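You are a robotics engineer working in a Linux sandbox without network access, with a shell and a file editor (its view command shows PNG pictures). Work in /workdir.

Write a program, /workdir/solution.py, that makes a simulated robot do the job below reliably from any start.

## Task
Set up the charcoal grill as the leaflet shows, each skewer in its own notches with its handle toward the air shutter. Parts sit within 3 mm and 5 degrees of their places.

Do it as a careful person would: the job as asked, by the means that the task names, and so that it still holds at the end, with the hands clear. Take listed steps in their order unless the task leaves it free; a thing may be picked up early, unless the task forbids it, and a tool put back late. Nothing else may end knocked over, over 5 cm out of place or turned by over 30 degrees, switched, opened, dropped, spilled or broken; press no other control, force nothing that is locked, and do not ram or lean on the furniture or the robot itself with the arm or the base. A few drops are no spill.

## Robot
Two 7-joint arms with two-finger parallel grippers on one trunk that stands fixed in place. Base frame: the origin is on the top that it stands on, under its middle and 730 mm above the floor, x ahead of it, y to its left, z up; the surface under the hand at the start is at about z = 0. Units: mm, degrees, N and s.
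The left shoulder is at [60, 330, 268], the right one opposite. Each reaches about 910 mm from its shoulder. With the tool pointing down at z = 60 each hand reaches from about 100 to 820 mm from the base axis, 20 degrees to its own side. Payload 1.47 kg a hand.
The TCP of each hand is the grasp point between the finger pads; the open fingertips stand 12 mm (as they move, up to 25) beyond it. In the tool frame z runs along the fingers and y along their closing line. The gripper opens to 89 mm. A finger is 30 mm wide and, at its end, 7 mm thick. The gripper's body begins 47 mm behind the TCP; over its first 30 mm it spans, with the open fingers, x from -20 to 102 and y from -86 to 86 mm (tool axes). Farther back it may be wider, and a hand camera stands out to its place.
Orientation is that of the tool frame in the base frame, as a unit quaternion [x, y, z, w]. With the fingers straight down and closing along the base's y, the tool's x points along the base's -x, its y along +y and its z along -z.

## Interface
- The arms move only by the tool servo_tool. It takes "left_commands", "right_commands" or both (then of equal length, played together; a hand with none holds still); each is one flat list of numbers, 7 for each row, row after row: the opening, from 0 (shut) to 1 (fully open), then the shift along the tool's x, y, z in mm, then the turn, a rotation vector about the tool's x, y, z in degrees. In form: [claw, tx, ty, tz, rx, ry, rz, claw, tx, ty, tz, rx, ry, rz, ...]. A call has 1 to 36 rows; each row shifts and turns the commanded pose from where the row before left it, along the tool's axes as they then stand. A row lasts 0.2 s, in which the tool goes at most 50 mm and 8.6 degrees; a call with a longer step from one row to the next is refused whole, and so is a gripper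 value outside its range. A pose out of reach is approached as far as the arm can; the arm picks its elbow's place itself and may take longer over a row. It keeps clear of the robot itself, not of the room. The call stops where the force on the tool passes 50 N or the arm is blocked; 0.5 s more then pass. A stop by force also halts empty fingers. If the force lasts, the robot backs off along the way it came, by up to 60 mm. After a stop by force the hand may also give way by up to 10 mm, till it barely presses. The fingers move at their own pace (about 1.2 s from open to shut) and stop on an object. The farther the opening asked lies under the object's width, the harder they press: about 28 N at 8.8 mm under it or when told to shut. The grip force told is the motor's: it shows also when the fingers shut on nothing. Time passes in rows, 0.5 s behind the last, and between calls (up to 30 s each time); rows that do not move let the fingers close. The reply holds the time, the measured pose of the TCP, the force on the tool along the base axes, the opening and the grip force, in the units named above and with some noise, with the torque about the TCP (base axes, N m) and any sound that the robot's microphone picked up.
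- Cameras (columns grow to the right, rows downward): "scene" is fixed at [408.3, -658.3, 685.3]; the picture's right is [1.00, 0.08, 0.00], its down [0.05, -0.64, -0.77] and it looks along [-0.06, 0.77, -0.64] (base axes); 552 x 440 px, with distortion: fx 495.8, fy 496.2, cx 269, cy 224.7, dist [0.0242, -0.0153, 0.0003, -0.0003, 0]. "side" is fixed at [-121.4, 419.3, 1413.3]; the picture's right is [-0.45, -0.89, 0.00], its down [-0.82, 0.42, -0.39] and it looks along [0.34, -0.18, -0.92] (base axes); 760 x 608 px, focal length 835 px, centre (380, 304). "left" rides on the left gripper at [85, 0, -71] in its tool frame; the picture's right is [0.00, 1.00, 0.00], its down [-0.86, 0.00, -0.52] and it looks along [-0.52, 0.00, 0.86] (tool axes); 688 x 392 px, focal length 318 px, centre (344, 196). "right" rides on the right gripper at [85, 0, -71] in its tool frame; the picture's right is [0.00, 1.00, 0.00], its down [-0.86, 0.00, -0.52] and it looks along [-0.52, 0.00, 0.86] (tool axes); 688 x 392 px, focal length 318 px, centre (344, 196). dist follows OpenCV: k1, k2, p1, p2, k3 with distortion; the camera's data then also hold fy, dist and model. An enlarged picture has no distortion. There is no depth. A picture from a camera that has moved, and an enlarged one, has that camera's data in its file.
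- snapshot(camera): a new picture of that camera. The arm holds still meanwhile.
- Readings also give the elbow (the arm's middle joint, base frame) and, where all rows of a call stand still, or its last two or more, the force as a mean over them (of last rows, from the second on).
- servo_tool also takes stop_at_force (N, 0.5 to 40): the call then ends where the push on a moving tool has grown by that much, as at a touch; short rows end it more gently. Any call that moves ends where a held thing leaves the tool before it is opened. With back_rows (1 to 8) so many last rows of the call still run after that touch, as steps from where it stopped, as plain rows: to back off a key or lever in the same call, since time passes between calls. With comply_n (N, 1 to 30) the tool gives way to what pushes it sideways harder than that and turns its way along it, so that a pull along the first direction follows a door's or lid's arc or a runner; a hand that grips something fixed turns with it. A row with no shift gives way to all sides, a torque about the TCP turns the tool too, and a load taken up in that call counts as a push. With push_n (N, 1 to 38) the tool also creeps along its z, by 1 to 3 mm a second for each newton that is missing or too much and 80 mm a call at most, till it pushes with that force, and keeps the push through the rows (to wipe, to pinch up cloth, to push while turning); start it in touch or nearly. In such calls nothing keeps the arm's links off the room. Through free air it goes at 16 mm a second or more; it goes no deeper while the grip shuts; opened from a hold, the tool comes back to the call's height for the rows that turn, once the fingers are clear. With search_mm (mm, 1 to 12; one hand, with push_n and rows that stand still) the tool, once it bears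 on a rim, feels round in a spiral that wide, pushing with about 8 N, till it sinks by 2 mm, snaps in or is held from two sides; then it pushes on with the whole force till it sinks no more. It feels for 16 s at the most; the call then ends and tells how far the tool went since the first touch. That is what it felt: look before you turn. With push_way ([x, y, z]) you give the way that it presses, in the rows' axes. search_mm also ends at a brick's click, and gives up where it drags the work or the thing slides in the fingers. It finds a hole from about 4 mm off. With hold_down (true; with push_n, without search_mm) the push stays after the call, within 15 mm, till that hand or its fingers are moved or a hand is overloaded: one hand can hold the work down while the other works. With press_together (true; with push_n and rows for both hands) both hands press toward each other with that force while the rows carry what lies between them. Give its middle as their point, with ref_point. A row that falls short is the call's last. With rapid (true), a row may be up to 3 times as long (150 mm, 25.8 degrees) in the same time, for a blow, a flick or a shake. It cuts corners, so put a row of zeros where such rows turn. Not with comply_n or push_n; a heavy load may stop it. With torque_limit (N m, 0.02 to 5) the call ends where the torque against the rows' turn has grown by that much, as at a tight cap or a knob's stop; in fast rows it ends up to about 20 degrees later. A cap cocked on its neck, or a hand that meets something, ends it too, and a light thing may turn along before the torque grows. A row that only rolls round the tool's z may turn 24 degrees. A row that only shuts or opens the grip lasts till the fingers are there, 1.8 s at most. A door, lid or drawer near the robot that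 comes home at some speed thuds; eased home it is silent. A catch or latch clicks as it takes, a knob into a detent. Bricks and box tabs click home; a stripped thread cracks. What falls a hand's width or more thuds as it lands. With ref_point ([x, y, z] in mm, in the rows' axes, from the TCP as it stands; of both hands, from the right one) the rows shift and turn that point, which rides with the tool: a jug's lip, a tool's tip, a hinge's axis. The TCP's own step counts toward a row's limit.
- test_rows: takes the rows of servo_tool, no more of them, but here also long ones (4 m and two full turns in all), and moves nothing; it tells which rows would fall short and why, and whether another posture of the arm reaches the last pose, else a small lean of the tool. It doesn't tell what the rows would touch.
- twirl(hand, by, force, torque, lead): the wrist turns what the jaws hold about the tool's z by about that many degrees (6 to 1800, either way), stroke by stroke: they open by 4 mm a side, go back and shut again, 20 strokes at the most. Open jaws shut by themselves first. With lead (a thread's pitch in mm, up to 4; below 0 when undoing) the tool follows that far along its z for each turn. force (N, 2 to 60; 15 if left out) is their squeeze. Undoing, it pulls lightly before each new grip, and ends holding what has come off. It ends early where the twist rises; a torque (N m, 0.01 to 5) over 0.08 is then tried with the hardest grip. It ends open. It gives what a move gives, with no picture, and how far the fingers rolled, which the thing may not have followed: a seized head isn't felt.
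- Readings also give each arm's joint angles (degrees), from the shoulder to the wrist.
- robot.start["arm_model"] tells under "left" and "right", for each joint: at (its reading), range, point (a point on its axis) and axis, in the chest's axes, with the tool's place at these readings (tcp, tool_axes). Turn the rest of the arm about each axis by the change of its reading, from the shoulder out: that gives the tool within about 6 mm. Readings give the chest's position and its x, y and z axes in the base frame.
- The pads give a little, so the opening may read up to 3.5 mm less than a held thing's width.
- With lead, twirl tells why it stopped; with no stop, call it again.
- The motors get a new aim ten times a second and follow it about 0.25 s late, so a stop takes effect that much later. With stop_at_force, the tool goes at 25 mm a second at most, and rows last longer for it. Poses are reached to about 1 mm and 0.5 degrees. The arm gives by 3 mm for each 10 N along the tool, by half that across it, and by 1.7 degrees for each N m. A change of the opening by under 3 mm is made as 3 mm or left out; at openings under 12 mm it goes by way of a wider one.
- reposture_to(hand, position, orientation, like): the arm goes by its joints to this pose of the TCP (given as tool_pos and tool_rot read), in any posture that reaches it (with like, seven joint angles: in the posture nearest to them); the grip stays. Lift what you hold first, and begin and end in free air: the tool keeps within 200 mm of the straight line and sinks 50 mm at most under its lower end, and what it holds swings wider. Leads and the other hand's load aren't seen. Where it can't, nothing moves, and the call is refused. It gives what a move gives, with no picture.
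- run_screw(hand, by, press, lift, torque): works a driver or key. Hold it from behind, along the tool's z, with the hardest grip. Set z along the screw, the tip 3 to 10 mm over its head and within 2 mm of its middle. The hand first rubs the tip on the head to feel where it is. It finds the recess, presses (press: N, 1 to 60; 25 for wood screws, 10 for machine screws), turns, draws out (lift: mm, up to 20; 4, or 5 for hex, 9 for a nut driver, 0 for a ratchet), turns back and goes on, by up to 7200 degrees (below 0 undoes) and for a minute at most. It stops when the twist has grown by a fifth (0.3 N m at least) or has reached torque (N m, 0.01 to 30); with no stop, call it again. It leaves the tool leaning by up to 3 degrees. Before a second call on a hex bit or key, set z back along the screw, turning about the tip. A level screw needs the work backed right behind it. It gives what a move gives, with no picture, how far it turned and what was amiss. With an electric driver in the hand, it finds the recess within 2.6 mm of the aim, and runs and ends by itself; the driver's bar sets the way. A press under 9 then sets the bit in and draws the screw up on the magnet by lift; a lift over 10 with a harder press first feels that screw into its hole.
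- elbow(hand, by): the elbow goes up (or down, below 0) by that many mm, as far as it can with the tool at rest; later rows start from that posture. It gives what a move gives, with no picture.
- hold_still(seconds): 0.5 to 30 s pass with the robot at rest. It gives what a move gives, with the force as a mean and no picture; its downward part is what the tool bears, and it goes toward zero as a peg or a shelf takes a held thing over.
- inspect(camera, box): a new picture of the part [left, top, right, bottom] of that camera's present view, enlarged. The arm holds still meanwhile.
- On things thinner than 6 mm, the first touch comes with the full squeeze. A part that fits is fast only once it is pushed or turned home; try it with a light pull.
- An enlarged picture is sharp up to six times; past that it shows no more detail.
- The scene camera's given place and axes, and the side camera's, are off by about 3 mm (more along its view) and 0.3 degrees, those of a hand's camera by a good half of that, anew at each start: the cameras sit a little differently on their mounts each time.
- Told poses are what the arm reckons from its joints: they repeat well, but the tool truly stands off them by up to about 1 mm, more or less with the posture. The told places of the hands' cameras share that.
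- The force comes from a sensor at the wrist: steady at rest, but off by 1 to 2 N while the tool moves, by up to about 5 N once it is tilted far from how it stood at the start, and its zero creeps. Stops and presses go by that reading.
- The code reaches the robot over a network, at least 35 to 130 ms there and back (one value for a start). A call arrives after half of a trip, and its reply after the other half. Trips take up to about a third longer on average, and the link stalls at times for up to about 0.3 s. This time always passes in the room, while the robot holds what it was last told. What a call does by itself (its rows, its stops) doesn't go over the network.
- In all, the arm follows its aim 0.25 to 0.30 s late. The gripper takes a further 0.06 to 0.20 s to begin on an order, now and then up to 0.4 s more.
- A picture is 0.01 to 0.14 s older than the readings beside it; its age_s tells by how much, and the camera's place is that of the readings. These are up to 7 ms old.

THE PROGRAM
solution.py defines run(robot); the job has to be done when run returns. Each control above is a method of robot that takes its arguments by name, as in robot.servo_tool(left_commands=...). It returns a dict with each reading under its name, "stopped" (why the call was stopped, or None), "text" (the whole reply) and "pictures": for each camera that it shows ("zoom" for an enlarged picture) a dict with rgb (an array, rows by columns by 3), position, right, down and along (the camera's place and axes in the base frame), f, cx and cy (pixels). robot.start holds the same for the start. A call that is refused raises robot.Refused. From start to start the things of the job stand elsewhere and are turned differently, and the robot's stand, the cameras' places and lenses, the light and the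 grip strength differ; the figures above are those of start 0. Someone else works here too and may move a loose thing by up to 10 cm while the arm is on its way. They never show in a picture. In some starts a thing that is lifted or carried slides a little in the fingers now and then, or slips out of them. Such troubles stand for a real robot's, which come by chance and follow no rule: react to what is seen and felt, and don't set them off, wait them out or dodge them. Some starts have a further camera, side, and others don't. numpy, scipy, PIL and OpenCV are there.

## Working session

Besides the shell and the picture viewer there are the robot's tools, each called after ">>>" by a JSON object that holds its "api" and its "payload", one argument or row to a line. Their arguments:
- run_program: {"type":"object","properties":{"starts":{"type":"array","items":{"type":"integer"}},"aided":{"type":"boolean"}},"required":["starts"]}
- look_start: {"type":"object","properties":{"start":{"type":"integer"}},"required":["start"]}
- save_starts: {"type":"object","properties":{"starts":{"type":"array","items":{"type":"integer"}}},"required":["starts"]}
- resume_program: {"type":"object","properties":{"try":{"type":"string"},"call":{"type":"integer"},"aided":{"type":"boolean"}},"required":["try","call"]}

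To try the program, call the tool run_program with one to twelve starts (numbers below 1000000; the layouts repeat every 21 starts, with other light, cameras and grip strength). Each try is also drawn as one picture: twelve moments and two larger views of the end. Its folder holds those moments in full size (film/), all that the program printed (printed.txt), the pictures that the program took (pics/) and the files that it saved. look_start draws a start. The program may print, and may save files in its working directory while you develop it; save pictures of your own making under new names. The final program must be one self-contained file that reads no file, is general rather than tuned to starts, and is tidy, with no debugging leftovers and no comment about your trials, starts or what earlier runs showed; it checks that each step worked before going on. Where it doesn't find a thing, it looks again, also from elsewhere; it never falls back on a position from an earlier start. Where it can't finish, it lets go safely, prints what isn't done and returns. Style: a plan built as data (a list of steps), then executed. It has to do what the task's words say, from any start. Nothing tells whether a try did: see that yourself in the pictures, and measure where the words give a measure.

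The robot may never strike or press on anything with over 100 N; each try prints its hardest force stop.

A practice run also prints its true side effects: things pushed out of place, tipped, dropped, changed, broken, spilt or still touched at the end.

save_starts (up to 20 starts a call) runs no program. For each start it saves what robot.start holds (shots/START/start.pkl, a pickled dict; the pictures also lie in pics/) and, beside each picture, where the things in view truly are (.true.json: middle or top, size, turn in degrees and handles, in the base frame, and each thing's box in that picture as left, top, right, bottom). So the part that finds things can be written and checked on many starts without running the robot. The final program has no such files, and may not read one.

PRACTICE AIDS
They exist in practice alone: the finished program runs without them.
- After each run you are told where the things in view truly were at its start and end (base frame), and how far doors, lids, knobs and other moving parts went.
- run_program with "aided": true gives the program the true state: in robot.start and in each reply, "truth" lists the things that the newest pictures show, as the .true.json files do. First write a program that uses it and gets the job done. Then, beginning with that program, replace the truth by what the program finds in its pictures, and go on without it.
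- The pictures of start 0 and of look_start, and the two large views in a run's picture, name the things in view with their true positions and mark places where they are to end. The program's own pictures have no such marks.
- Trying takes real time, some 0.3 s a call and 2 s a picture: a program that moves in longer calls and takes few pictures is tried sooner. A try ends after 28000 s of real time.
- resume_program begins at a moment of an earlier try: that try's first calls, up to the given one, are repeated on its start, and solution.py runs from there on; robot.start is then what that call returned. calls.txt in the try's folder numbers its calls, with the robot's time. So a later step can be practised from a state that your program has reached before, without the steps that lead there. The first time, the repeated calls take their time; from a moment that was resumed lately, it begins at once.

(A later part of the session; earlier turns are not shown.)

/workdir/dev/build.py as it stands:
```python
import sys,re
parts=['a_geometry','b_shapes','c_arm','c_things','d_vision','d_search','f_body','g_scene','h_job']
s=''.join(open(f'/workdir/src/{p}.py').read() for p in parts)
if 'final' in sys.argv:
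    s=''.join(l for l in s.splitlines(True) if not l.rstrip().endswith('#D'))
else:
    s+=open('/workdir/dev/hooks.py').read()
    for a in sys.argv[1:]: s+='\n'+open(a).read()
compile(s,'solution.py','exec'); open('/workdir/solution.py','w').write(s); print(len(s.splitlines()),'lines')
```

View /workdir/runs/016_start0/film.png

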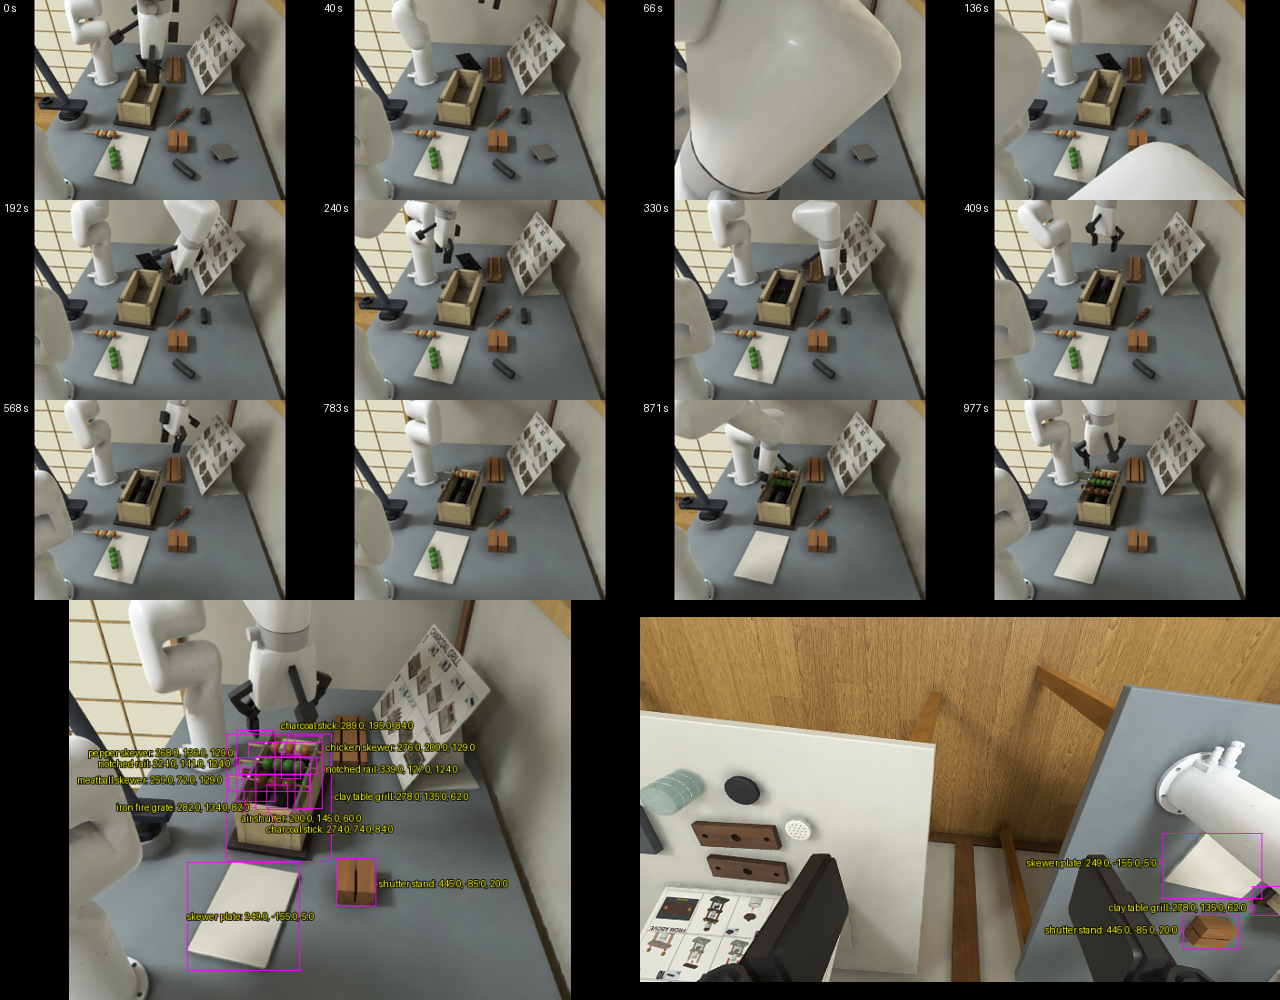

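```bash
cd /workdir; ls runs/016_start16; cat runs/016_start16/log.txt | cut -c1-200 | grep -v still | head -130
```

```text
calls.txt
film
film.png
kept.pkl
landed.pkl
log.txt
pics
printed.txt
replies.txt
solution.py
[44 69s] seen grill [ 295.1 -177.8   -0.2] -94.8 up [-0.  0.  1.] 0.25
[44 69s] seen leaflet [539.   88.7   4.1] -92.2 up [-0.    0.87  0.5 ] 0.29
[44 69s] seen rail holder [375.2 150.2  -1.3] 90.2 up [-0.  0.  1.] 0.38
[44 69s] seen shutter stand [ 445.1 -385.2   -0.1] 89.9 up [ 0. -0.  1.] 0.31
[44 69s] seen plate [ 295.1 -460.2    0. ] 89.9 up [-0.  0.  1.] 0.23
[44 69s] seen grate [153.5 144.7  -0.5] 164.7 up [ 0.   -0.01  1.  ] 0.27
[44 69s] seen pepper skewer [ 265.6 -596.3   17.9] -135.5 up [ 0.   -0.08  1.  ] 0.21
[44 69s] seen chicken skewer [ 162.2 -449.1   13.9] -96.7 up [ 0.   -0.01  1.  ] 0.16
[44 69s] seen meatball skewer [ 258.4 -370.    21.4] 90.4 up [ 0.   -0.01  1.  ] 0.21
[44 69s] seen rail [469.4  27.4  -2. ] 88.0 up [ 0.   -0.01  1.  ] 0.22
[44 69s] seen rail [423.6 154.9   2.4] 90.2 up [-0. -0.  1.] 0.09
[44 69s] seen charcoal stick [ 628.5 -301.7   13.9] 172.5 up [ 0. -0.  1.] 0.26
[44 69s] seen charcoal stick [ 499.4 -523.4   12.9] 48.4 up [0. 0. 1.] 0.22
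[44 69s] seen air shutter [ 560.1 -169.3    4. ] -52.3 up [0.   0.96 0.29] 0.3
[50 107s] seen grill [ 295.5 -177.7    0.2] -94.7 up [-0.  0.  1.] 0.23
[50 107s] seen pepper skewer [ 265.6 -596.3   17.9] -135.5 up [ 0.   -0.08  1.  ] 0.14
[50 107s] seen chicken skewer [ 162.2 -449.1   13.9] -96.7 up [ 0.   -0.01  1.  ] 0.13
[50 107s] seen rail [423.6 154.9   2.4] 90.2 up [-0. -0.  1.] 0.05
[50 107s] seen charcoal stick [ 500.4 -526.7   11.5] 48.2 up [0. 0. 1.] 0.17
[56 121s] seen air shutter [ 560.  -169.1    1.7] -52.5 up [0.   0.95 0.31] 0.4
[56 121s] seen shutter stand [ 445.4 -385.1   -0.2] 89.9 up [ 0. -0.  1.] 0.14
[56 121s] choose air shutter left 2 0 cost 2.6 pick [1.5 0.8] put [0.2 1.4]
[63 136s] seen rail [423.6 154.9   2.4] 90.2 up [-0. -0.  1.] 0.11
[63 136s] from above [-0.77 -0.42 -0.76 -0.39  0.15  0.02]
[67 145s] before grasp [ 0.22  0.01 -0.07  0.39  0.05 -0.04] 0.34
[70 149s] at grasp [ 0.27  0.37 -0.37  0.08  0.11  0.18]
[72 153s] width 63.6 27.6 [ 0.3 -0.4  0.8]
[75 156s] in hand [ 0.08 -0.01 -0.05 -0.    0.37  0.  ] 0.29 [ 0.4  -0.01 -0.44  0.    0.44 -0.  ] 0.16 [ 0.3  0.1 -0.8]
[83 168s] in hand [-0.02 -0.01 -0.34 -0.    0.6   0.  ] 0.25 [ 0.55 -0.01 -0.97  0.    0.73 -0.  ] 0.25 [-0.2 -1.2 -1.4]
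[83 168s] grill [-0.4   0.4   0.02 -0.02 -0.    0.1 ] 0.36
[86 174s] in hand [-0.17 -0.01 -0.14  0.    2.46  0.  ] 0.14 [-1.71 -0.01 -1.18 -0.    1.82  0.  ] 0.08 [ 0.1 -1.1 -1.6]
[86 174s] grill [-0.2   0.07  0.12 -0.    0.    0.03] 0.26
[90 177s] entry [-0.19  0.13 -0.22  0.09  0.15 -0.19] [ 0.  -1.1 -1.7] [ 0.12 -0.01 -0.08]
[91 179s] lowered [-0.1   0.29 19.68  0.09  0.2  -0.09] [ 0.1 -0.9  0.4] [ 0.18 -0.03 -0.06]
[92 180s] lowered [-0.1   0.29 19.68  0.09  0.2  -0.09] [ 0.  -0.9  0.9] [ 0.22 -0.03 -0.07]
[93 187s] STOPPED servo_tool stopped in row 3 (left hand): it sank and bears again, or is held from two sides; the commanded pose is now the measured one
[93 187s] felt [-0.81  2.04 -3.62  0.67 -0.1   0.5 ] [-0.4 -1.5  0.8] [ 0.1  -0.07 -0.08]
[101 199s] refused it found no way there; nothing moved
[102 200s] refused it found no way there; nothing moved
[105 203s] PLACED air shutter into its guides [ 0.17 -0.73 -0.8   0.7  -0.04 -0.35] 0.2 1.0
[108 210s] refused it found no way there; nothing moved
[115 224s] seen grate [153.6 144.7  -1.8] 164.7 up [ 0. -0.  1.] 0.29
[115 224s] choose grate left 2 0 cost 0.4 pick [0.2 0.5] put [0. 0.]
[123 240s] from above [ 0.4  -0.08  0.88  0.03  0.01  0.28]
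[127 249s] before grasp [0.02 0.05 0.14 0.2  0.07 0.  ] 0.36
[130 253s] at grasp [-0.71 -0.02  0.05 -0.18  0.02 -0.41]
[132 256s] width 14.1 27.4 [ 0.6 -0.4  1. ]
[135 259s] in hand [ 0.07 -0.04 -0.41  0.03  0.11  0.03] 0.29 [ 0.08 -0.03 -0.47  0.03  0.15  0.02] 0.29 [ 0.1  0.2 -4.7]
[141 269s] in hand [-0.4  -0.04  0.   -0.06  0.21  0.04] 0.27 [ 0.36 -0.05 -0.54 -0.04 -0.02  0.04] 0.27 [ 0.1  0.6 -4.4]
[141 269s] grill [ 0.45  0.28  0.03 -0.   -0.    0.1 ] 0.24
[144 272s] in hand [-0.4   0.01  0.09 -0.08  0.13  0.02] 0.28 [-0.4   0.02  0.08 -0.08  0.14  0.02] 0.28 [ 0.1  0.7 -4.4]
[144 272s] grill [ 0.03 -0.14  0.24  0.01  0.03 -0.  ] 0.18
[146 275s] entry [-0.22  0.21  0.09 -0.26  0.04 -0.01] [ 0.2  0.4 -4.6] [-0.06  0.12 -0.04]
[148 284s] lowered [ 0.02  0.75  0.14  0.22 -0.16  0.02] [-0.1  0.3 -4.5] [-0.05  0.07 -0.03]
[160 305s] PLACED grate onto the ledges [-0.23  1.26 -1.19 -0.24  0.02  0.02] 0.19 0.97
[166 314s] seen charcoal stick [ 628.3 -301.6   12. ] 171.6 up [0.   0.01 1.  ] 0.27
[166 314s] seen charcoal stick [ 500.4 -526.7   11.5] 48.2 up [0. 0. 1.] 0.16
[166 314s] choose charcoal stick right 5 0 cost 0.4 pick [inf  0.] put [0.4 0.4]
[169 318s] seen shutter stand [ 444.4 -385.1   -0.5] 90.1 up [ 0. -0.  1.] 0.13
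[169 318s] seen charcoal stick [ 500.8 -521.2    6.9] 48.8 up [0.   0.01 1.  ] 0.19
[169 318s] from above [ 0.63  0.03  0.02 -0.    0.    0.5 ]
[173 326s] before grasp [-0.03  0.31  0.13  0.04 -0.    0.34] 0.23
[178 332s] at grasp [ 0.25  0.22 -0.25  0.11  0.07 -0.  ]
[180 335s] width 25.9 27.8 [ 0.1  0.1 -0.2]
[183 338s] in hand [ 0.34  0.06  0.53 -0.   -0.33  0.04] 0.23 [ 0.15  0.09  1.53  0.   -1.29  0.06] 0.25 [ 0.2  0.1 -0.7]
[188 346s] in hand [ 0.18  0.11  0.63 -0.   -0.22  0.06] 0.13 [-0.92  0.1   3.31  0.   -2.54  0.07] 0.18 [ 0.4  0.5 -0.8]
[188 346s] grill [-0.52  0.11  0.36  0.    0.07 -0.02] 0.33
[191 351s] in hand [-1.28  0.07  2.74 -0.   -2.57  0.06] 0.13 [-0.98  0.06  1.89  0.   -2.78  0.06] 0.15 [ 0.2 -0.2 -0.8]
[191 351s] grill [-0.01 -0.06 -0.09 -0.01  0.06  0.06] 0.33
[193 354s] entry [-0.04 -0.58 -0.19  0.08  0.19  0.02] [ 0.2  0.4 -0.8] [-0.06  0.   -0.02]
[194 355s] lowered [-0.09 -0.1   4.61  0.08  0.19  0.02] [ 0.3  0.1 -0.1] [ 0.04 -0.01 -0.03]
[195 357s] lowered [-0.18 -0.2   4.51  0.08  0.18  0.18] [0.1 0.1 0.4] [ 0.02  0.   -0.01]
[196 359s] TROUBLE the right hand cannot bring the charcoal stick there
[201 365s] seen rail [467.4  28.6  -1.5] 88.5 up [ 0.   -0.01  1.  ] 0.13
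[201 365s] seen rail [423.6 154.9   2.4] 90.2 up [-0. -0.  1.] 0.09
[206 376s] entry [ 0.62  0.02  0.19  0.02 -0.16  0.05] [ 0.3  0.3 -0.7] [-0.04  0.03 -0.01]
[207 380s] lowered [-0.08 -1.48  5.49  0.02 -0.16  0.05] [0.2 0.1 0.6] [-0.03  0.02 -0.01]
[208 381s] lowered [ 0.62 -1.07  5.5  -0.3   0.48  0.07] [0.4 0.  0.1] [-0.01  0.05 -0.02]
[221 404s] seen charcoal stick [259.7 206.1  13. ] 0.1 up [ 0. -0.  1.] 0.27
[221 404s] choose charcoal stick left 7 0 cost 1.0 pick [0.2 1. ] put [0.4 1.4]
[225 409s] from above [-0.31  0.53  0.17  0.12 -0.    0.26]
[229 417s] before grasp [ 0.46 -0.35  0.08  0.24 -0.    0.  ] 0.31
[231 421s] at grasp [-0.05 -0.14 -0.81 -0.14  0.05 -0.14]
[233 423s] width 25.9 28.2 [ 0.4 -0.1  0.9]
[236 426s] in hand [-0.    0.02 -0.06  0.    0.19  0.01] 0.23 [ 0.06  0.01 -0.29 -0.    0.44  0.01] 0.23 [0.2 0.  0.4]
[242 435s] in hand [-0.11  0.02 -0.11 -0.    0.48  0.  ] 0.18 [-0.08  0.02 -0.32 -0.    0.78  0.  ] 0.18 [ 0.4 -0.1  0.5]
[242 435s] grill [ 0.7   0.51 -0.13  0.   -0.01 -0.09] 0.27
[245 440s] in hand [-0.08  0.   -0.08 -0.    0.35 -0.01] 0.16 [-0.22  0.02  0.13 -0.    0.17 -0.  ] 0.17 [0.  0.  0.5]
[245 440s] grill [ 0.31 -0.05  0.08  0.01 -0.01 -0.02] 0.24
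[250 444s] entry [ 0.23 -0.31  0.36 -0.3   0.08  0.25] [0.2 0.2 0.4] [-0.07  0.02  0.  ]
[251 447s] lowered [ 0.33 -0.62 -0.58  0.2  -0.15 -0.36] [0.1 0.  3.3] [-0.08  0.07  0.  ]
[264 471s] PLACED first charcoal stick onto the grate [-0.87 -1.53 -0.23 -0.05  0.06  0.03] 0.23 1.0
[270 479s] seen charcoal stick [ 498.3 -523.5   13.4] 48.8 up [0. 0. 1.] 0.21
[270 479s] choose charcoal stick right 5 0 cost 0.5 pick [inf  0.] put [0.4 0.5]
[273 482s] from above [ 0.22 -0.73 -0.07 -0.03  0.    0.24]
[277 490s] before grasp [-0.23  0.11 -0.01 -0.01 -0.    0.19] 0.21
[279 494s] at grasp [-0.14 -0.62 -0.19  0.07  0.01 -0.5 ]
[281 496s] width 26.3 27.9 [0.  0.1 0. ]
[284 500s] in hand [ 0.08  0.1   0.29 -0.   -0.23  0.06] 0.21 [-0.06  0.1   1.1   0.   -1.13  0.06] 0.23 [ 0.   0.4 -0.9]
[289 507s] in hand [-0.34  0.03  0.43 -0.   -0.34  0.02] 0.21 [-0.88  0.11  2.51  0.   -2.42  0.08] 0.26 [ 0.1  0.4 -0.8]
[289 507s] grill [ 0.63  0.13  0.35 -0.   -0.08  0.06] 0.39
[292 513s] in hand [-0.38 -0.01  0.88 -0.   -0.1  -0.  ] 0.12 [ 4.59  0.05  3.92  0.   -0.95  0.03] 0.12 [-0.2  0.2 -0.4]
[292 513s] grill [-0.16 -0.04 -0.02 -0.01 -0.08 -0.01] 0.42
[297 517s] entry [-0.7  -0.79  0.04  0.14 -0.16 -0.44] [ 0.2  0.3 -0.7] [-0.05  0.01 -0.03]
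[298 520s] lowered [ 0.4   0.83 -0.06  0.23 -0.24  0.04] [0.1 0.3 0.3] [-0.04 -0.02 -0.01]
[307 532s] PLACED second charcoal stick onto the grate [-0.81  1.59 -0.7   0.04  0.12  0.07] 0.23 1.0
[317 548s] seen rail [468.5  27.4   0.2] 88.4 up [0.   0.01 1.  ] 0.17
[317 548s] seen shutter stand [ 444.7 -385.    -0.4] 90.2 up [ 0. -0.  1.] 0.16
[317 548s] seen rail [423.6 154.9   2.4] 90.2 up [-0. -0.  1.] 0.07
[317 548s] choose rail left 5 0 cost 0.0 pick [0. 0.] put [0. 0.]
[321 555s] from above [ 0.34  0.13  0.03 -0.01  0.   -0.03]
[325 564s] before grasp [-0.19 -0.19 -0.03 -0.   -0.01 -0.03] 0.39
[330 570s] at grasp [-0.26  0.17  0.38  0.18 -0.02 -0.03]
[332 572s] width 5.9 28.0 [-0.6  0.9  0.9]
[335 575s] in hand [ 0.11 -0.05  0.19 -0.    0.61 -0.05] 0.27 [ 0.19 -0.06 -0.29 -0.    1.02 -0.06] 0.27 [ 0.   0.4 -2. ]
[340 583s] in hand [ 0.14 -0.01  0.32 -0.    0.57 -0.01] 0.3 [-0.13  0.06  1.88  0.01 -0.51  0.02] 0.31 [ 0.2  0.5 -1.8]
[340 583s] grill [-1.1   0.51  0.41 -0.04  0.02  0.1 ] 0.3
[343 588s] in hand [ 0.14 -0.03  0.34 -0.    0.57 -0.04] 0.32 [ 0.14 -0.03  0.36 -0.    0.49 -0.04] 0.32 [ 0.4  0.5 -2.3]
[343 588s] grill [-0.43  0.12  0.41 -0.07  0.05  0.02] 0.3
[344 590s] entry [ 0.21 -0.43 -0.1   0.02  0.02 -0.1 ] [ 0.3  0.3 -1.8] [-0.06  0.04  0.  ]
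[345 592s] lowered [-0.52 -0.1   4.3  -0.29 -0.16 -0.11] [ 0.7 -0.4 -1.1] [-0.09  0.02  0.03]
[346 594s] lowered [-0.71 -0.21  3.5  -0.14  0.01 -0.11] [ 0.6 -0.9 -1. ] [0.   0.02 0.01]
[347 597s] STOPPED servo_tool stopped in row 3 (left hand): it sank and bears again, or is held from two sides; the commanded pose is now the measured one
[347 597s] felt [-2.36 -0.16 -1.36 -0.08  2.61 -0.1 ] [ 0.8 -0.3 -1.3] [-0.18  0.03  0.07]
[359 615s] PLACED back rail into its brackets [-0.1  -0.04  0.14  0.04  0.1  -0.09] 0.21 1.0
[369 632s] seen rail [423.6 154.9   2.4] 90.2 up [-0. -0.  1.] 0.06
[376 641s] seen rail [423.6 154.9   2.4] 90.2 up [-0. -0.  1.] 0.1
[420 709s] seen chicken skewer [ 162.2 -449.1   13.9] -96.7 up [ 0.   -0.01  1.  ] 0.15
[420 709s] seen rail [423.6 154.9   2.4] 90.2 up [-0. -0.  1.] 0.08
[420 709s] seen rail [423.6 154.9   2.4] 90.2 up [-0. -0.  1.] 0.09
```

```bash
cd /workdir; cat runs/016_start11/log.txt | cut -c1-200 | grep -v still | sed -n 15,120p
```

```text
[56 127s] seen grill [272.2 236.1   0. ] 92.2 up [-0. -0.  1.] 0.29
[63 139s] seen air shutter [482.8 102.5   1.7] 132.4 up [-0.    0.95  0.3 ] 0.43
[63 139s] choose air shutter left 0 0 cost inf pick [ 0.1 10. ] put [ inf 12.2]
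[63 139s] stage left 1 [558.   166.11   1.4 ] 12.7
[68 150s] seen pepper skewer [ 239.2 -186.4   13.8] -90.0 up [ 0. -0.  1.] 0.13
[68 150s] seen chicken skewer [275.2 -51.9  24.3] -89.0 up [ 0. -0.  1.] 0.12
[68 150s] seen charcoal stick [ 482.2 -152.5   18.6] 170.0 up [0. 0. 1.] 0.16
[68 150s] seen charcoal stick [ 405.5 -108.3   15.7] 160.4 up [ 0. -0.  1.] 0.14
[68 150s] from above [-0.09 -0.23  0.34  0.16 -0.08  0.01]
[72 161s] before grasp [-0.11  0.17 -0.2   0.14  0.21 -0.12] 0.25
[74 166s] at grasp [-0.54  0.08 -0.85  0.07 -0.22  0.08]
[76 169s] width 64.0 20.3 [-0.3 -0.2  0.6]
[79 172s] in hand [-0.46  0.01 -0.55 -0.    0.36  0.  ] 0.2 [-0.4   0.01 -0.6  -0.01  0.75  0.01] 0.21 [ 0.  -0.2 -1. ]
[85 181s] seen shutter stand [444.6  15.    0.6] 90.0 up [-0. -0.  1.] 0.13
[87 189s] entry [-0.16  0.08  0.33  0.04  0.04 -0.04] [-0.2 -0.5 -0.5] [-0.01 -0.08 -0.02]
[88 193s] lowered [-0.09  1.32  0.34  0.24  0.1  -0.14] [-0.5 -0.1  1.6] [-0.01 -0.01 -0.01]
[98 208s] seen air shutter [558.  165.6   1.4] 30.0 up [-0.    0.95  0.3 ] 0.47
[98 208s] seen chicken skewer [275.2 -51.9  24.3] -89.0 up [ 0. -0.  1.] 0.14
[98 208s] seen rail [455.9 472.9  -0.7] 86.7 up [ 0.   -0.01  1.  ] 0.13
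[98 208s] choose air shutter right 0 0 cost 12.6 pick [0.  0.1] put [ inf 12.2]
[108 230s] seen rail holder [374.6 549.7   0.5] 90.0 up [ 0. -0.  1.] 0.15
[108 230s] seen shutter stand [444.3  14.7   0.5] 90.0 up [-0. -0.  1.] 0.16
[108 230s] seen rail [455.9 472.9  -0.7] 86.7 up [ 0.   -0.01  1.  ] 0.15
[108 230s] seen rail [445.3 482.7  -1.2] 90.4 up [0. 0. 1.] 0.21
[108 230s] from above [ 0.67  0.55 -0.47  0.39  0.1   0.05]
[112 240s] before grasp [ 0.17  0.3  -0.29  0.1   0.04 -0.07] 0.21
[114 244s] at grasp [0.11 0.16 0.22 0.06 0.15 0.15]
[116 247s] width 64.0 20.4 [-0.1  0.1  0.2]
[119 250s] in hand [ 0.26  0.03  0.22 -0.02 -0.01  0.02] 0.11 [ 2.25  0.02  4.77 -0.   12.23  0.  ] 0.1 [-0.2 -0.1 -1.4]
[125 260s] in hand [-1.91  0.02 -1.72 -0.02  2.33  0.02] 0.14 [-2.08  0.02 -1.87 -0.03  6.81  0.03] 0.17 [-0.6 -0.2 -1.2]
[125 260s] grill [-0.31  0.82 -0.1   0.03 -0.    0.07] 0.26
[126 263s] TROUBLE the right arm falls short
[133 277s] entry [-0.01  0.41 -0.41  0.02 -0.1  -0.03] [ 0.2 -0.1 -1. ] [ 0.   -0.04  0.  ]
[134 281s] lowered [-0.37  5.3   1.26  0.13  0.06 -0.07] [ 0.3 -0.2  0.6] [ 0.02 -0.01 -0.01]
[135 282s] lowered [-0.37  5.27  1.36  0.13  0.06 -0.07] [-0.1 -0.3  0.6] [ 0.06  0.02 -0.02]
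[145 295s] seen air shutter [ 320.4 -272.7    1.9] 90.1 up [0.   0.95 0.3 ] 0.51
[145 295s] choose air shutter right 0 0 cost 16.2 pick [10.  1.] put [inf 14.]
[149 301s] from above [ 1.26 -0.15  0.2   0.23 -0.01 -0.13]
[153 309s] before grasp [-0.41  0.11 -0.08  0.09 -0.04 -0.24] 0.24
[158 316s] at grasp [ 0.08 -0.32  0.47 -0.   -0.05 -0.22]
[160 319s] width 64.0 20.6 [ 0.4 -0.2 -0.1]
[163 322s] in hand [ 0.47  0.02  0.4  -0.02  0.02  0.02] 0.17 [ 1.04  0.02 -0.06 -0.02 -0.01  0.02] 0.17 [ 0.3 -0.1 -1.6]
[169 331s] in hand [-0.53  0.02 -1.2  -0.03 -1.1   0.03] 0.16 [-0.97  0.02 -1.19 -0.03  7.5   0.03] 0.19 [-0.3 -0.1 -1.3]
[169 331s] grill [-0.03  0.48 -0.15  0.04  0.   -0.03] 0.27
[170 334s] TROUBLE the right arm falls short
[179 350s] entry [-0.07 -0.44 -0.2  -0.1  -0.13 -0.18] [ 0.5 -0.2 -1.7] [ 0.02  0.06 -0.01]
[180 354s] lowered [-0.72  1.7   0.33  0.15 -0.04 -0.12] [ 0.5 -0.1 -0.1] [0.01 0.1  0.  ]
[190 368s] seen air shutter [ 330.3 -273.     2.1] 90.2 up [-0.    0.95  0.3 ] 0.52
[190 368s] choose air shutter right 0 0 cost 20.3 pick [10.  2.] put [ inf 16.1]
[190 368s] stage right 1 [602.     9.89   1.4 ] 24.54
[194 375s] from above [ 0.28 -0.59 -1.26 -0.66  0.04  0.04]
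[198 383s] before grasp [-0.17  0.35  0.77  1.1  -0.09  0.07] 0.34
[201 387s] at grasp [ 0.22  0.32  0.69 -0.1  -0.02 -0.11]
[203 390s] width 64.0 20.5 [ 0.3  0.  -0.1]
[206 394s] in hand [ 1.86  0.    2.11  0.   -0.63 -0.  ] 0.04 [ 3.44 -0.    6.1   0.    1.62 -0.  ] 0.08 [ 0.3 -0.2 -1.7]
[209 399s] STOPPED reposture_to stopped (right hand): the held thing left the tool; the commanded pose is now the measured one
[209 399s] TROUBLE the air shutter slipped out of the fingers
[219 412s] seen air shutter [ 327.4 -265.     3.9] 109.4 up [-0.01  0.95  0.31] 0.57
[219 412s] seen rail holder [370. 561.  -0.] 90.4 up [0. 0. 1.] 0.23
[219 412s] choose air shutter right 0 0 cost 22.3 pick [0.3 3.2] put [ inf 17.1]
[219 412s] stage left 2 [558.   166.11   1.4 ] 22.99
[227 428s] from above [-0.16 -0.93  0.98  0.13 -0.05  0.07]
[231 437s] before grasp [-0.06 -0.69 -0.11  0.03 -0.08  0.03] 0.3
[233 440s] at grasp [-0.07  0.11 -0.11 -0.07 -0.41  0.3 ]
[235 443s] width 63.7 20.7 [-0.5  0.2  1.4]
[238 446s] in hand [-0.26  0.01 -0.61 -0.01 -0.1   0.01] 0.26 [ 0.38  0.02 -1.31 -0.02  0.01  0.02] 0.23 [-0.2 -0.5 -0.8]
[244 457s] seen shutter stand [443.8  16.6   0.7] 90.2 up [-0. -0.  1.] 0.15
[249 467s] entry [-1.   -0.57 -0.85  0.05  0.31 -0.43] [ 0.1 -0.3 -0.7] [-0.01 -0.02  0.  ]
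[250 471s] lowered [0.13 1.81 0.36 0.14 0.15 0.17] [-0.2 -0.6  1.3] [ 0.   -0.11 -0.01]
[260 487s] seen air shutter [557.2 168.    2. ] 29.8 up [-0.    0.96  0.29] 0.48
[260 487s] seen chicken skewer [276.  -54.   24.4] -88.3 up [ 0.   -0.01  1.  ] 0.13
[260 487s] seen rail [452.8 473.   -0.5] 86.8 up [-0.   -0.01  1.  ] 0.12
[260 487s] choose air shutter right 0 0 cost 22.5 pick [0.2 3.3] put [ inf 17.1]
[260 487s] stage left 2 [558.   166.11   1.4 ] 22.97
[264 497s] seen shutter stand [444.3  15.    0.4] 90.0 up [-0. -0.  1.] 0.15
[264 497s] seen rail [452.8 473.   -0.5] 86.8 up [-0.   -0.01  1.  ] 0.12
[264 497s] from above [ 0.11 -0.27  0.37 -0.08  0.   -0.05]
[268 506s] before grasp [ 0.17  0.01 -0.4  -0.18 -0.07  0.13] 0.33
[273 512s] at grasp [ 0.26  0.25  0.84  0.03 -0.03  0.03]
[275 516s] width 63.7 20.5 [-0.6  0.   1.4]
[278 519s] in hand [ 0.43  0.    0.54 -0.02  0.03  0.01] 0.26 [ 1.56  0.   -0.64 -0.   -6.35  0.  ] 0.09 [ 0.1 -0.2 -0.7]
[283 526s] seen shutter stand [444.3  15.    0.4] 90.0 up [-0. -0.  1.] 0.15
[287 535s] entry [ 0.29 -0.3  -0.12  0.11 -0.16 -0.01] [ 0.1 -0.4 -0.9] [ 0.   -0.02  0.01]
[288 539s] lowered [ 0.35  0.67  0.51 -0.08 -0.21  0.09] [ 0.3 -0.5  2.1] [ 0.08  0.06 -0.01]
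[298 554s] seen air shutter [558.5 165.9   2.2] 29.7 up [-0.    0.95  0.3 ] 0.46
[298 554s] seen chicken skewer [276.  -54.   24.4] -88.3 up [ 0.   -0.01  1.  ] 0.13
[298 554s] seen rail [452.8 473.   -0.5] 86.8 up [-0.   -0.01  1.  ] 0.12
[298 554s] choose air shutter right 0 0 cost 22.5 pick [0.2 3.3] put [ inf 17.1]
[298 554s] stage left 2 [558.   166.11   1.4 ] 22.97
[302 565s] seen shutter stand [444.4  15.    0.4] 90.1 up [-0. -0.  1.] 0.15
[302 565s] seen rail [452.8 473.   -0.5] 86.8 up [-0.   -0.01  1.  ] 0.13
[302 565s] from above [ 0.19 -0.47  0.35 -0.21  0.    0.02]
[306 574s] before grasp [-0.24  0.04 -0.27  0.11  0.03 -0.01] 0.32
[308 578s] at grasp [ 0.4   0.64  1.33 -0.1  -0.25 -0.03]
[310 581s] width 63.7 21.2 [-0.3  0.1  1. ]
[313 584s] in hand [ 0.58 -0.    0.62 -0.02 -0.    0.01] 0.25 [ 0.8  -0.    0.46 -0.02 -0.    0.01] 0.25 [ 0.1 -0.6 -0.5]
[318 591s] seen shutter stand [444.4  15.    0.4] 90.1 up [-0. -0.  1.] 0.15
[319 596s] TROUBLE the air shutter slipped out of the fingers
[329 610s] seen air shutter [542.8 191.4   1.8] 12.5 up [0.   0.95 0.3 ] 0.43
[329 610s] seen rail [455.7 473.7  -0.4] 86.7 up [ 0. -0.  1.] 0.16
[329 610s] choose air shutter right 0 0 cost 22.4 pick [2.  4.1] put [ inf 16.9]
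[329 610s] stage left 1 [558.   166.11   1.4 ] 26.4
[333 619s] seen rail [455.7 473.7  -0.4] 86.7 up [ 0. -0.  1.] 0.15
[333 619s] from above [-0.39 -0.01  0.28  0.09 -0.03  0.02]
[337 628s] before grasp [ 0.39 -0.03 -0.14 -0.03  0.01 -0.07] 0.27
[341 633s] at grasp [-0.51 -0.43  0.22 -0.1   0.1  -0.03]
```

```bash
cd /workdir; cat runs/016_start12/log.txt | cut -c1-200 | grep -v still | awk '/PLACED pepper/{f=1} f||/TROUBLE|PLACED|stage|refused|STOPPED/' | head -90
```

```text
[63 136s] stage left 40 [602.   -13.89   1.4 ] 24.74
[147 291s] STOPPED servo_tool stopped in row 3 (left hand): it sank and bears again, or is held from two sides; the commanded pose is now the measured one
[157 305s] PLACED air shutter into its guides [ 0.02 -0.84 -0.23  0.6   0.03  0.01] 0.16 1.0
[207 382s] PLACED grate onto the ledges [ 1.41  0.43 -0.62 -0.02 -0.34 -0.43] 0.26 1.0
[260 470s] PLACED first charcoal stick onto the grate [ 0.29 -0.46  0.68 -0.02  0.1  -0.05] 0.2 1.0
[312 555s] PLACED second charcoal stick onto the grate [ 0.31 -0.73 -0.11 -0.01 -0.06 -0.2 ] 0.2 1.0
[366 643s] PLACED back rail into its brackets [-0.39 -0.13 -0.12 -0.14 -0.14  0.06] 0.13 1.0
[416 714s] PLACED front rail into its brackets [ 0.08  0.43  0.74  0.31 -0.1  -0.05] 0.2 0.98
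[460 782s] PLACED chicken skewer into the left notches [ 0.28  1.14 -0.05  0.15 -0.11  0.2 ] 0.35 1.0
[510 864s] PLACED pepper skewer into the middle notches [ 1.24  0.74 -0.7   0.02 -0.08  0.05] 0.35 1.0
[516 873s] seen meatball skewer [163.7 -95.2  22.9] -104.6 up [-0.  0.  1.] 0.29
[516 873s] choose meatball skewer right 55 0 cost 0.1 pick [0.  0.1] put [0.1 0. ]
[524 891s] from above [ 1.44  0.   -0.06 -0.65 -0.   -0.08]
[528 899s] before grasp [-0.21 -0.03 -0.02 -0.04 -0.    0.12] 0.31
[533 905s] at grasp [ 0.71  0.12 -0.23 -0.06 -0.19  0.22]
[535 908s] width 20.4 0.0 [-1.2 -0.1 -0.3]
[535 908s] TROUBLE the fingers missed the meatball skewer
[549 933s] seen meatball skewer [165.5 -96.   22.6] -106.6 up [0.   0.16 0.99] 0.17
[549 933s] choose meatball skewer left 50 0 cost 0.2 pick [0.  1.2] put [0.1 1.2]
[550 937s] TROUBLE the left arm has no free way
[557 946s] seen meatball skewer [165.6 -96.1  22.7] -106.6 up [0.   0.16 0.99] 0.14
[564 955s] seen meatball skewer [165.6 -96.1  22.7] -106.6 up [0.   0.16 0.99] 0.12
[608 1027s] seen meatball skewer [165.6 -96.1  22.7] -106.6 up [0.   0.16 0.99] 0.13
[608 1027s] seen meatball skewer [165.6 -96.1  22.7] -106.6 up [0.   0.16 0.99] 0.13
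[608 1027s] TROUBLE the meatball skewer is not to be seen
[620 1063s] seen meatball skewer [165.6 -96.1  22.7] -106.6 up [0.   0.16 0.99] 0.15
[627 1074s] seen meatball skewer [165.6 -96.1  22.7] -106.6 up [0.   0.16 0.99] 0.11
[671 1149s] seen meatball skewer [165.6 -96.1  22.7] -106.6 up [0.   0.16 0.99] 0.13
[671 1149s] seen meatball skewer [165.6 -96.1  22.7] -106.6 up [0.   0.16 0.99] 0.13
[671 1149s] TROUBLE the meatball skewer is not to be seen
[683 1184s] seen meatball skewer [164.1 -95.6  21.1] -104.6 up [-0.   -0.01  1.  ] 0.18
[683 1184s] choose meatball skewer left 52 0 cost 2.4 pick [1.  1.2] put [1.2 1.2]
[687 1191s] seen meatball skewer [165.1 -96.2  21.5] -104.7 up [-0.    0.16  0.99] 0.16
[687 1191s] from above [ 0.45  0.85  0.43 10.32 -0.02 -0.18]
[691 1199s] before grasp [-0.01  0.52 -0.21  0.32  0.    0.01] 0.11
[694 1204s] at grasp [-0.41 -0.36 -0.52 -0.21  0.03 -0.08]
[696 1206s] width 19.6 0.1 [-0.2  0.1  0. ]
[696 1206s] TROUBLE the fingers missed the meatball skewer
[706 1220s] seen meatball skewer [165.6 -96.4  21.3] -104.7 up [-0.    0.17  0.99] 0.14
[713 1230s] seen meatball skewer [165.6 -96.4  21.3] -104.7 up [-0.    0.17  0.99] 0.11
[757 1300s] seen meatball skewer [165.6 -96.4  21.3] -104.7 up [-0.    0.17  0.99] 0.13
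[757 1300s] seen meatball skewer [165.6 -96.4  21.3] -104.7 up [-0.    0.17  0.99] 0.13
[757 1300s] TROUBLE the meatball skewer is not to be seen
[769 1337s] seen meatball skewer [164.9 -95.7  21.2] -104.6 up [-0.   -0.01  1.  ] 0.18
[769 1337s] choose meatball skewer right 56 0 cost 2.5 pick [2.  1.2] put [2.2 1.2]
[777 1354s] from above [ 1.23 -0.06 -0.   -0.09 -0.   -0.07]
[781 1363s] before grasp [-0.34 -0.17 -0.01  0.48 -0.    0.08] 0.16
[786 1368s] at grasp [-0.42 -0.66 -0.13  0.28  0.11 -0.28]
[788 1371s] width 19.6 0.1 [-0.4  0.  -0.9]
[788 1371s] TROUBLE the fingers missed the meatball skewer
[802 1397s] seen meatball skewer [164.5 -96.5  21.1] -104.6 up [-0. -0.  1.] 0.16
[809 1407s] seen meatball skewer [164.5 -96.5  21.1] -104.6 up [-0. -0.  1.] 0.1
[853 1476s] seen meatball skewer [164.5 -96.5  21.1] -104.6 up [-0. -0.  1.] 0.13
[853 1476s] seen meatball skewer [164.5 -96.5  21.1] -104.6 up [-0. -0.  1.] 0.13
[853 1476s] TROUBLE the meatball skewer is not to be seen
[853 1476s] cpu 191.06
```

```bash
cd /workdir; cat dev/ov.py dev/rp.py dev/res.py; python3 dev/rp.py 016_start12 529 540 | cut -c1-260; dev/py dev/ov.py 016_start12 516n 528n 549n 683n
```

```text
from lib import *
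import glob
KIND={n:k for n,k,_ in SCENE}
def kept(run):
    f=open(f'/workdir/runs/{run}/kept.pkl','rb'); out=[]
    while True:
        try: out.append(pickle.load(f))
        except EOFError: break
    files=sorted(x for x in glob.glob(f'/workdir/runs/{run}/pics/*.png') if not x.split('/')[-1].startswith('000'))
    files.sort(key=lambda x:int(x.split('/')[-1].split('_')[0]))
    for e,x in zip(out,files): e['file']=x
    for e in out:
        if e['table'] is None: e['table'],e['mount']=next(((o['table'],o['mount']) for o in out if o['hand']==e['hand'] and o['table'] is not None),(None,CAMERA))
    return out
def pic(e):
    rgb=cv2.imread(e['file'])[:,:,::-1].copy(); p=Picture(dict(rgb=rgb,f=317.7,cx=344,cy=196),e['tool'],e['opening'],e['mount']); p.rgb=rgb
    if e['table'] is not None: p.balance(e['table'])
    return p
def things(e): return [Thing(n,KIND[n],T,s) for n,T,s in e['things']]
def draw(e,on=True,zoom=1):
    p=pic(e); th=things(e); im=(255*(p.rgb[:,:,::-1]/255.)**.7).astype(np.uint8)
    if zoom!=1: im=cv2.resize(im,None,fx=zoom,fy=zoom,interpolation=cv2.INTER_CUBIC)
    for t in th if on else ():
        tr=Traces(p,t.kind.shape,t.pose,solids(o for o in th if o is not t),2)
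        if not len(tr.index): continue
        _,v,w=tr.nearest(.4); P=(tr.pixels+.5)*zoom-.5
        for a,n,vv in zip(P,tr.normals,v):
            tt=n[::-1]*[1,-1]*1.2; cv2.line(im,tuple(((a-tt)*16).astype(int)),tuple(((a+tt)*16).astype(int)),(0,255,0) if vv>.2 else (0,0,255),1,cv2.LINE_AA,4)
    cv2.putText(im,str(e['call']),(3,14),0,.5,(0,0,255),1); return im
if __name__=='__main__':
    ims=[]
    for a in sys.argv[1:]:
        if '_' in a: K=kept(a)
        else: ims.append(draw(min(K,key=lambda e:abs(e['call']-int(a.rstrip('n')))),not a.endswith('n')))
    mont(ims,'v/a.png',2)
import sys,re
run,a,b=sys.argv[1],int(sys.argv[2]),int(sys.argv[3])
for l in open(f'/workdir/runs/{run}/replies.txt'):
    n=int(l.split()[0])
    if a<=n<=b:
        h='left' if "'left" in l.split('}')[0] else 'right'
        g=lambda k:(re.search(h+'_'+k+r': (\[.*?\]|[-\d.]+)',l) or [0,''])[1]
        extra=[x for x in l.split('}',1)[1].split(' | ') if not re.match(r'\s*(left_|right_|clock|chest)',x)]
        print(l.split('}')[0].replace('_commands','')[:110],g('tool_pos'),g('tool_rot'),g('ft_force'),g('moment'),g('grip_width'),' '.join(extra)[:130])
"""res.py RUN CALL TAIL : dev solution that restores the state kept at CALL and runs go(job) of TAIL"""
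import sys,pickle,base64,subprocess,re
run,call,tail=sys.argv[1],int(sys.argv[2]),sys.argv[3]
f=open(f'/workdir/runs/{run}/kept.pkl','rb'); K=[]
while True:
    try: K.append(pickle.load(f))
    except EOFError: break
e=[k for k in K if k['call']<=call][-1]; print('call',e['call'])
st=pickle.load(open(f"/workdir/shots/{int(run.split('start')[1])%21}/start.pkl",'rb'))
e['arm_model']=st['arm_model']; e['cal']={k['hand']:(k['mount'],k['table']) for k in K if k['table'] is not None}
blob=base64.b64encode(pickle.dumps(e)).decode()
open('/tmp/tail.py','w').write(f'''
import base64
E=pickle.loads(base64.b64decode("{blob}"))
def _run(robot):
    class R:
        start={{**robot.hold_still(seconds=0.5),'arm_model':E['arm_model']}}
        def __getattr__(s,n): return getattr(robot,n)
    job=Job(R()); b=job.body; KIND={{n:k for n,k,*_ in SCENE}}; STATE['calls']=E['call']+1; STATE['base']=E['call']
    job.things+=[Thing(t[0],KIND[t[0]],*t[1:]) for t in E['things']]
    job.eyes.low,job.eyes.high=E.get('bounds',(np.array([20,-500]),np.array([730,790]))); b.keep_off=[LOW_AIR]; b.walls=E.get('walls',b.walls)
    for h in b.hands:
        h.mount,h.table_colour=E['cal'][h.name]
        if h.name==E['hand'] and E['load'] is not None:
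            h.load=job.things[E['load']]; h.grip=inv(h.tool)@h.load.pose; h.asked=0
            h.grasp=min(h.load.kind.grasps,key=lambda g:norm(offset(inv(g.tool),h.grip)))
    go(job,next(h for h in b.hands if h.name==E['hand']))
'''+open(tail).read())
subprocess.run(['python3','/workdir/dev/build.py','/tmp/tail.py'])
529 servo_tool {'right': (1, [0.41, 0.44, 0.9, 4.84, 0.17, 0.17, 0.35]) [177.9, -100.1, 80.3] [0.129, 0.992, 0.002, -0.004] [-0.7, -0.1, -0.2] [0.04, -0.12, -0.01] 36.0 right joints allow a turn about the tool's z of: [320.0, -120.0]
530 servo_tool {'right': (1, [0.41, -0.17, -0.05, -0.27, 0.17, 0.17, -0.22]) [178.8, -100.2, 80.6] [0.129, 0.992, -0.002, -0.006] [-0.6, -0.2, -0.3] [0.04, -0.1, -0.01] 36.0 right joints allow a turn about the tool's z of: [320.0, -120.0]
531 servo_tool {'right': (1, [0.41, 0.72, -0.18, 0.04, -0.31, 0.0, -0.23]) [177.4, -100.9, 80.3] [0.125, 0.992, 0.004, -0.008] [-0.7, -0.1, -0.4] [0.01, -0.1, -0.01] 36.0 right joints allow a turn about the tool's z of: [320.0, -120.0]
532 servo_tool {'right': (1, [0.41, -0.46, 0.85, -0.27, 0.34, -0.31, 0.23]) [178.4, -98.8, 80.9] [0.124, 0.992, -0.002, -0.005] [-0.7, -0.2, -0.3] [0.05, -0.13, -0.01] 36.0 right joints allow a turn about the tool's z of: [320.0, -120.0]
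533 servo_tool {'right': (11, [0.41, -0.04, -0.11, 3.67, -0.03, 0.01, 0.03]), 'stop_at_force': 5 [177.4, -99.9, 40.8] [0.129, 0.992, 0.001, -0.004] [-1.0, -0.1, -0.1] [0.03, -0.16, -0.01] 36.0 right joints allow a turn about the tool's z of: [300.0, -120.0]
534 servo_tool {'right': (1, [0.23, 0.0, 0.0, 0.0, 0.0, 0.0, 0.0]) [177.4, -99.9, 40.9] [0.13, 0.992, 0.001, -0.004] [-1.0, 0.1, 0.0] [0.02, -0.14, -0.01] 19.2 right joints allow a turn about the tool's z of: [300.0, -120.0]
535 hold_still {'seconds': 0.8 [177.4, -99.9, 40.8] [0.13, 0.992, 0.001, -0.005] [-1.2, -0.1, -0.3] [0.03, -0.19, -0.01] 20.4 
536 servo_tool {'right': (1, [0.36, 0.0, 0.0, 0.0, 0.0, 0.0, 0.0]) [177.4, -99.9, 40.8] [0.13, 0.992, 0.001, -0.005] [-0.9, -0.2, -0.5] [0.04, -0.16, -0.01] 32.4 right joints allow a turn about the tool's z of: [300.0, -120.0]
537 servo_tool {'right': (15, [0.36, 0.1, 0.01, -9.61, -0.0, 0.0, 0.0]) [177.5, -100.6, 184.5] [0.13, 0.992, 0.001, -0.004] [-1.0, 0.0, -0.6] [0.02, -0.16, -0.01] 32.4 right joints allow a turn about the tool's z of: [340.0, -140.0]
538 servo_tool {'right': (1, [1.0, 0.0, 0.0, 0.0, 0.0, 0.0, 0.0]) [177.5, -100.5, 184.3] [0.13, 0.992, 0.001, -0.004] [-1.0, 0.1, -0.5] [0.0, -0.16, -0.01] 88.8 right joints allow a turn about the tool's z of: [340.0, -140.0]
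539 reposture_to {'hand': 'right' [392.4, -289.4, 281.0] [0.579, 0.816, 0.004, -0.001] [-0.5, -0.1, -0.3] [0.02, -0.09, -0.01] 88.8 
540 reposture_to {'hand': 'right' [324.5, -634.9, 360.3] [0.894, 0.449, 0.002, -0.001] [-0.8, 0.1, -0.5] [0.01, -0.15, -0.01] 88.8 
```

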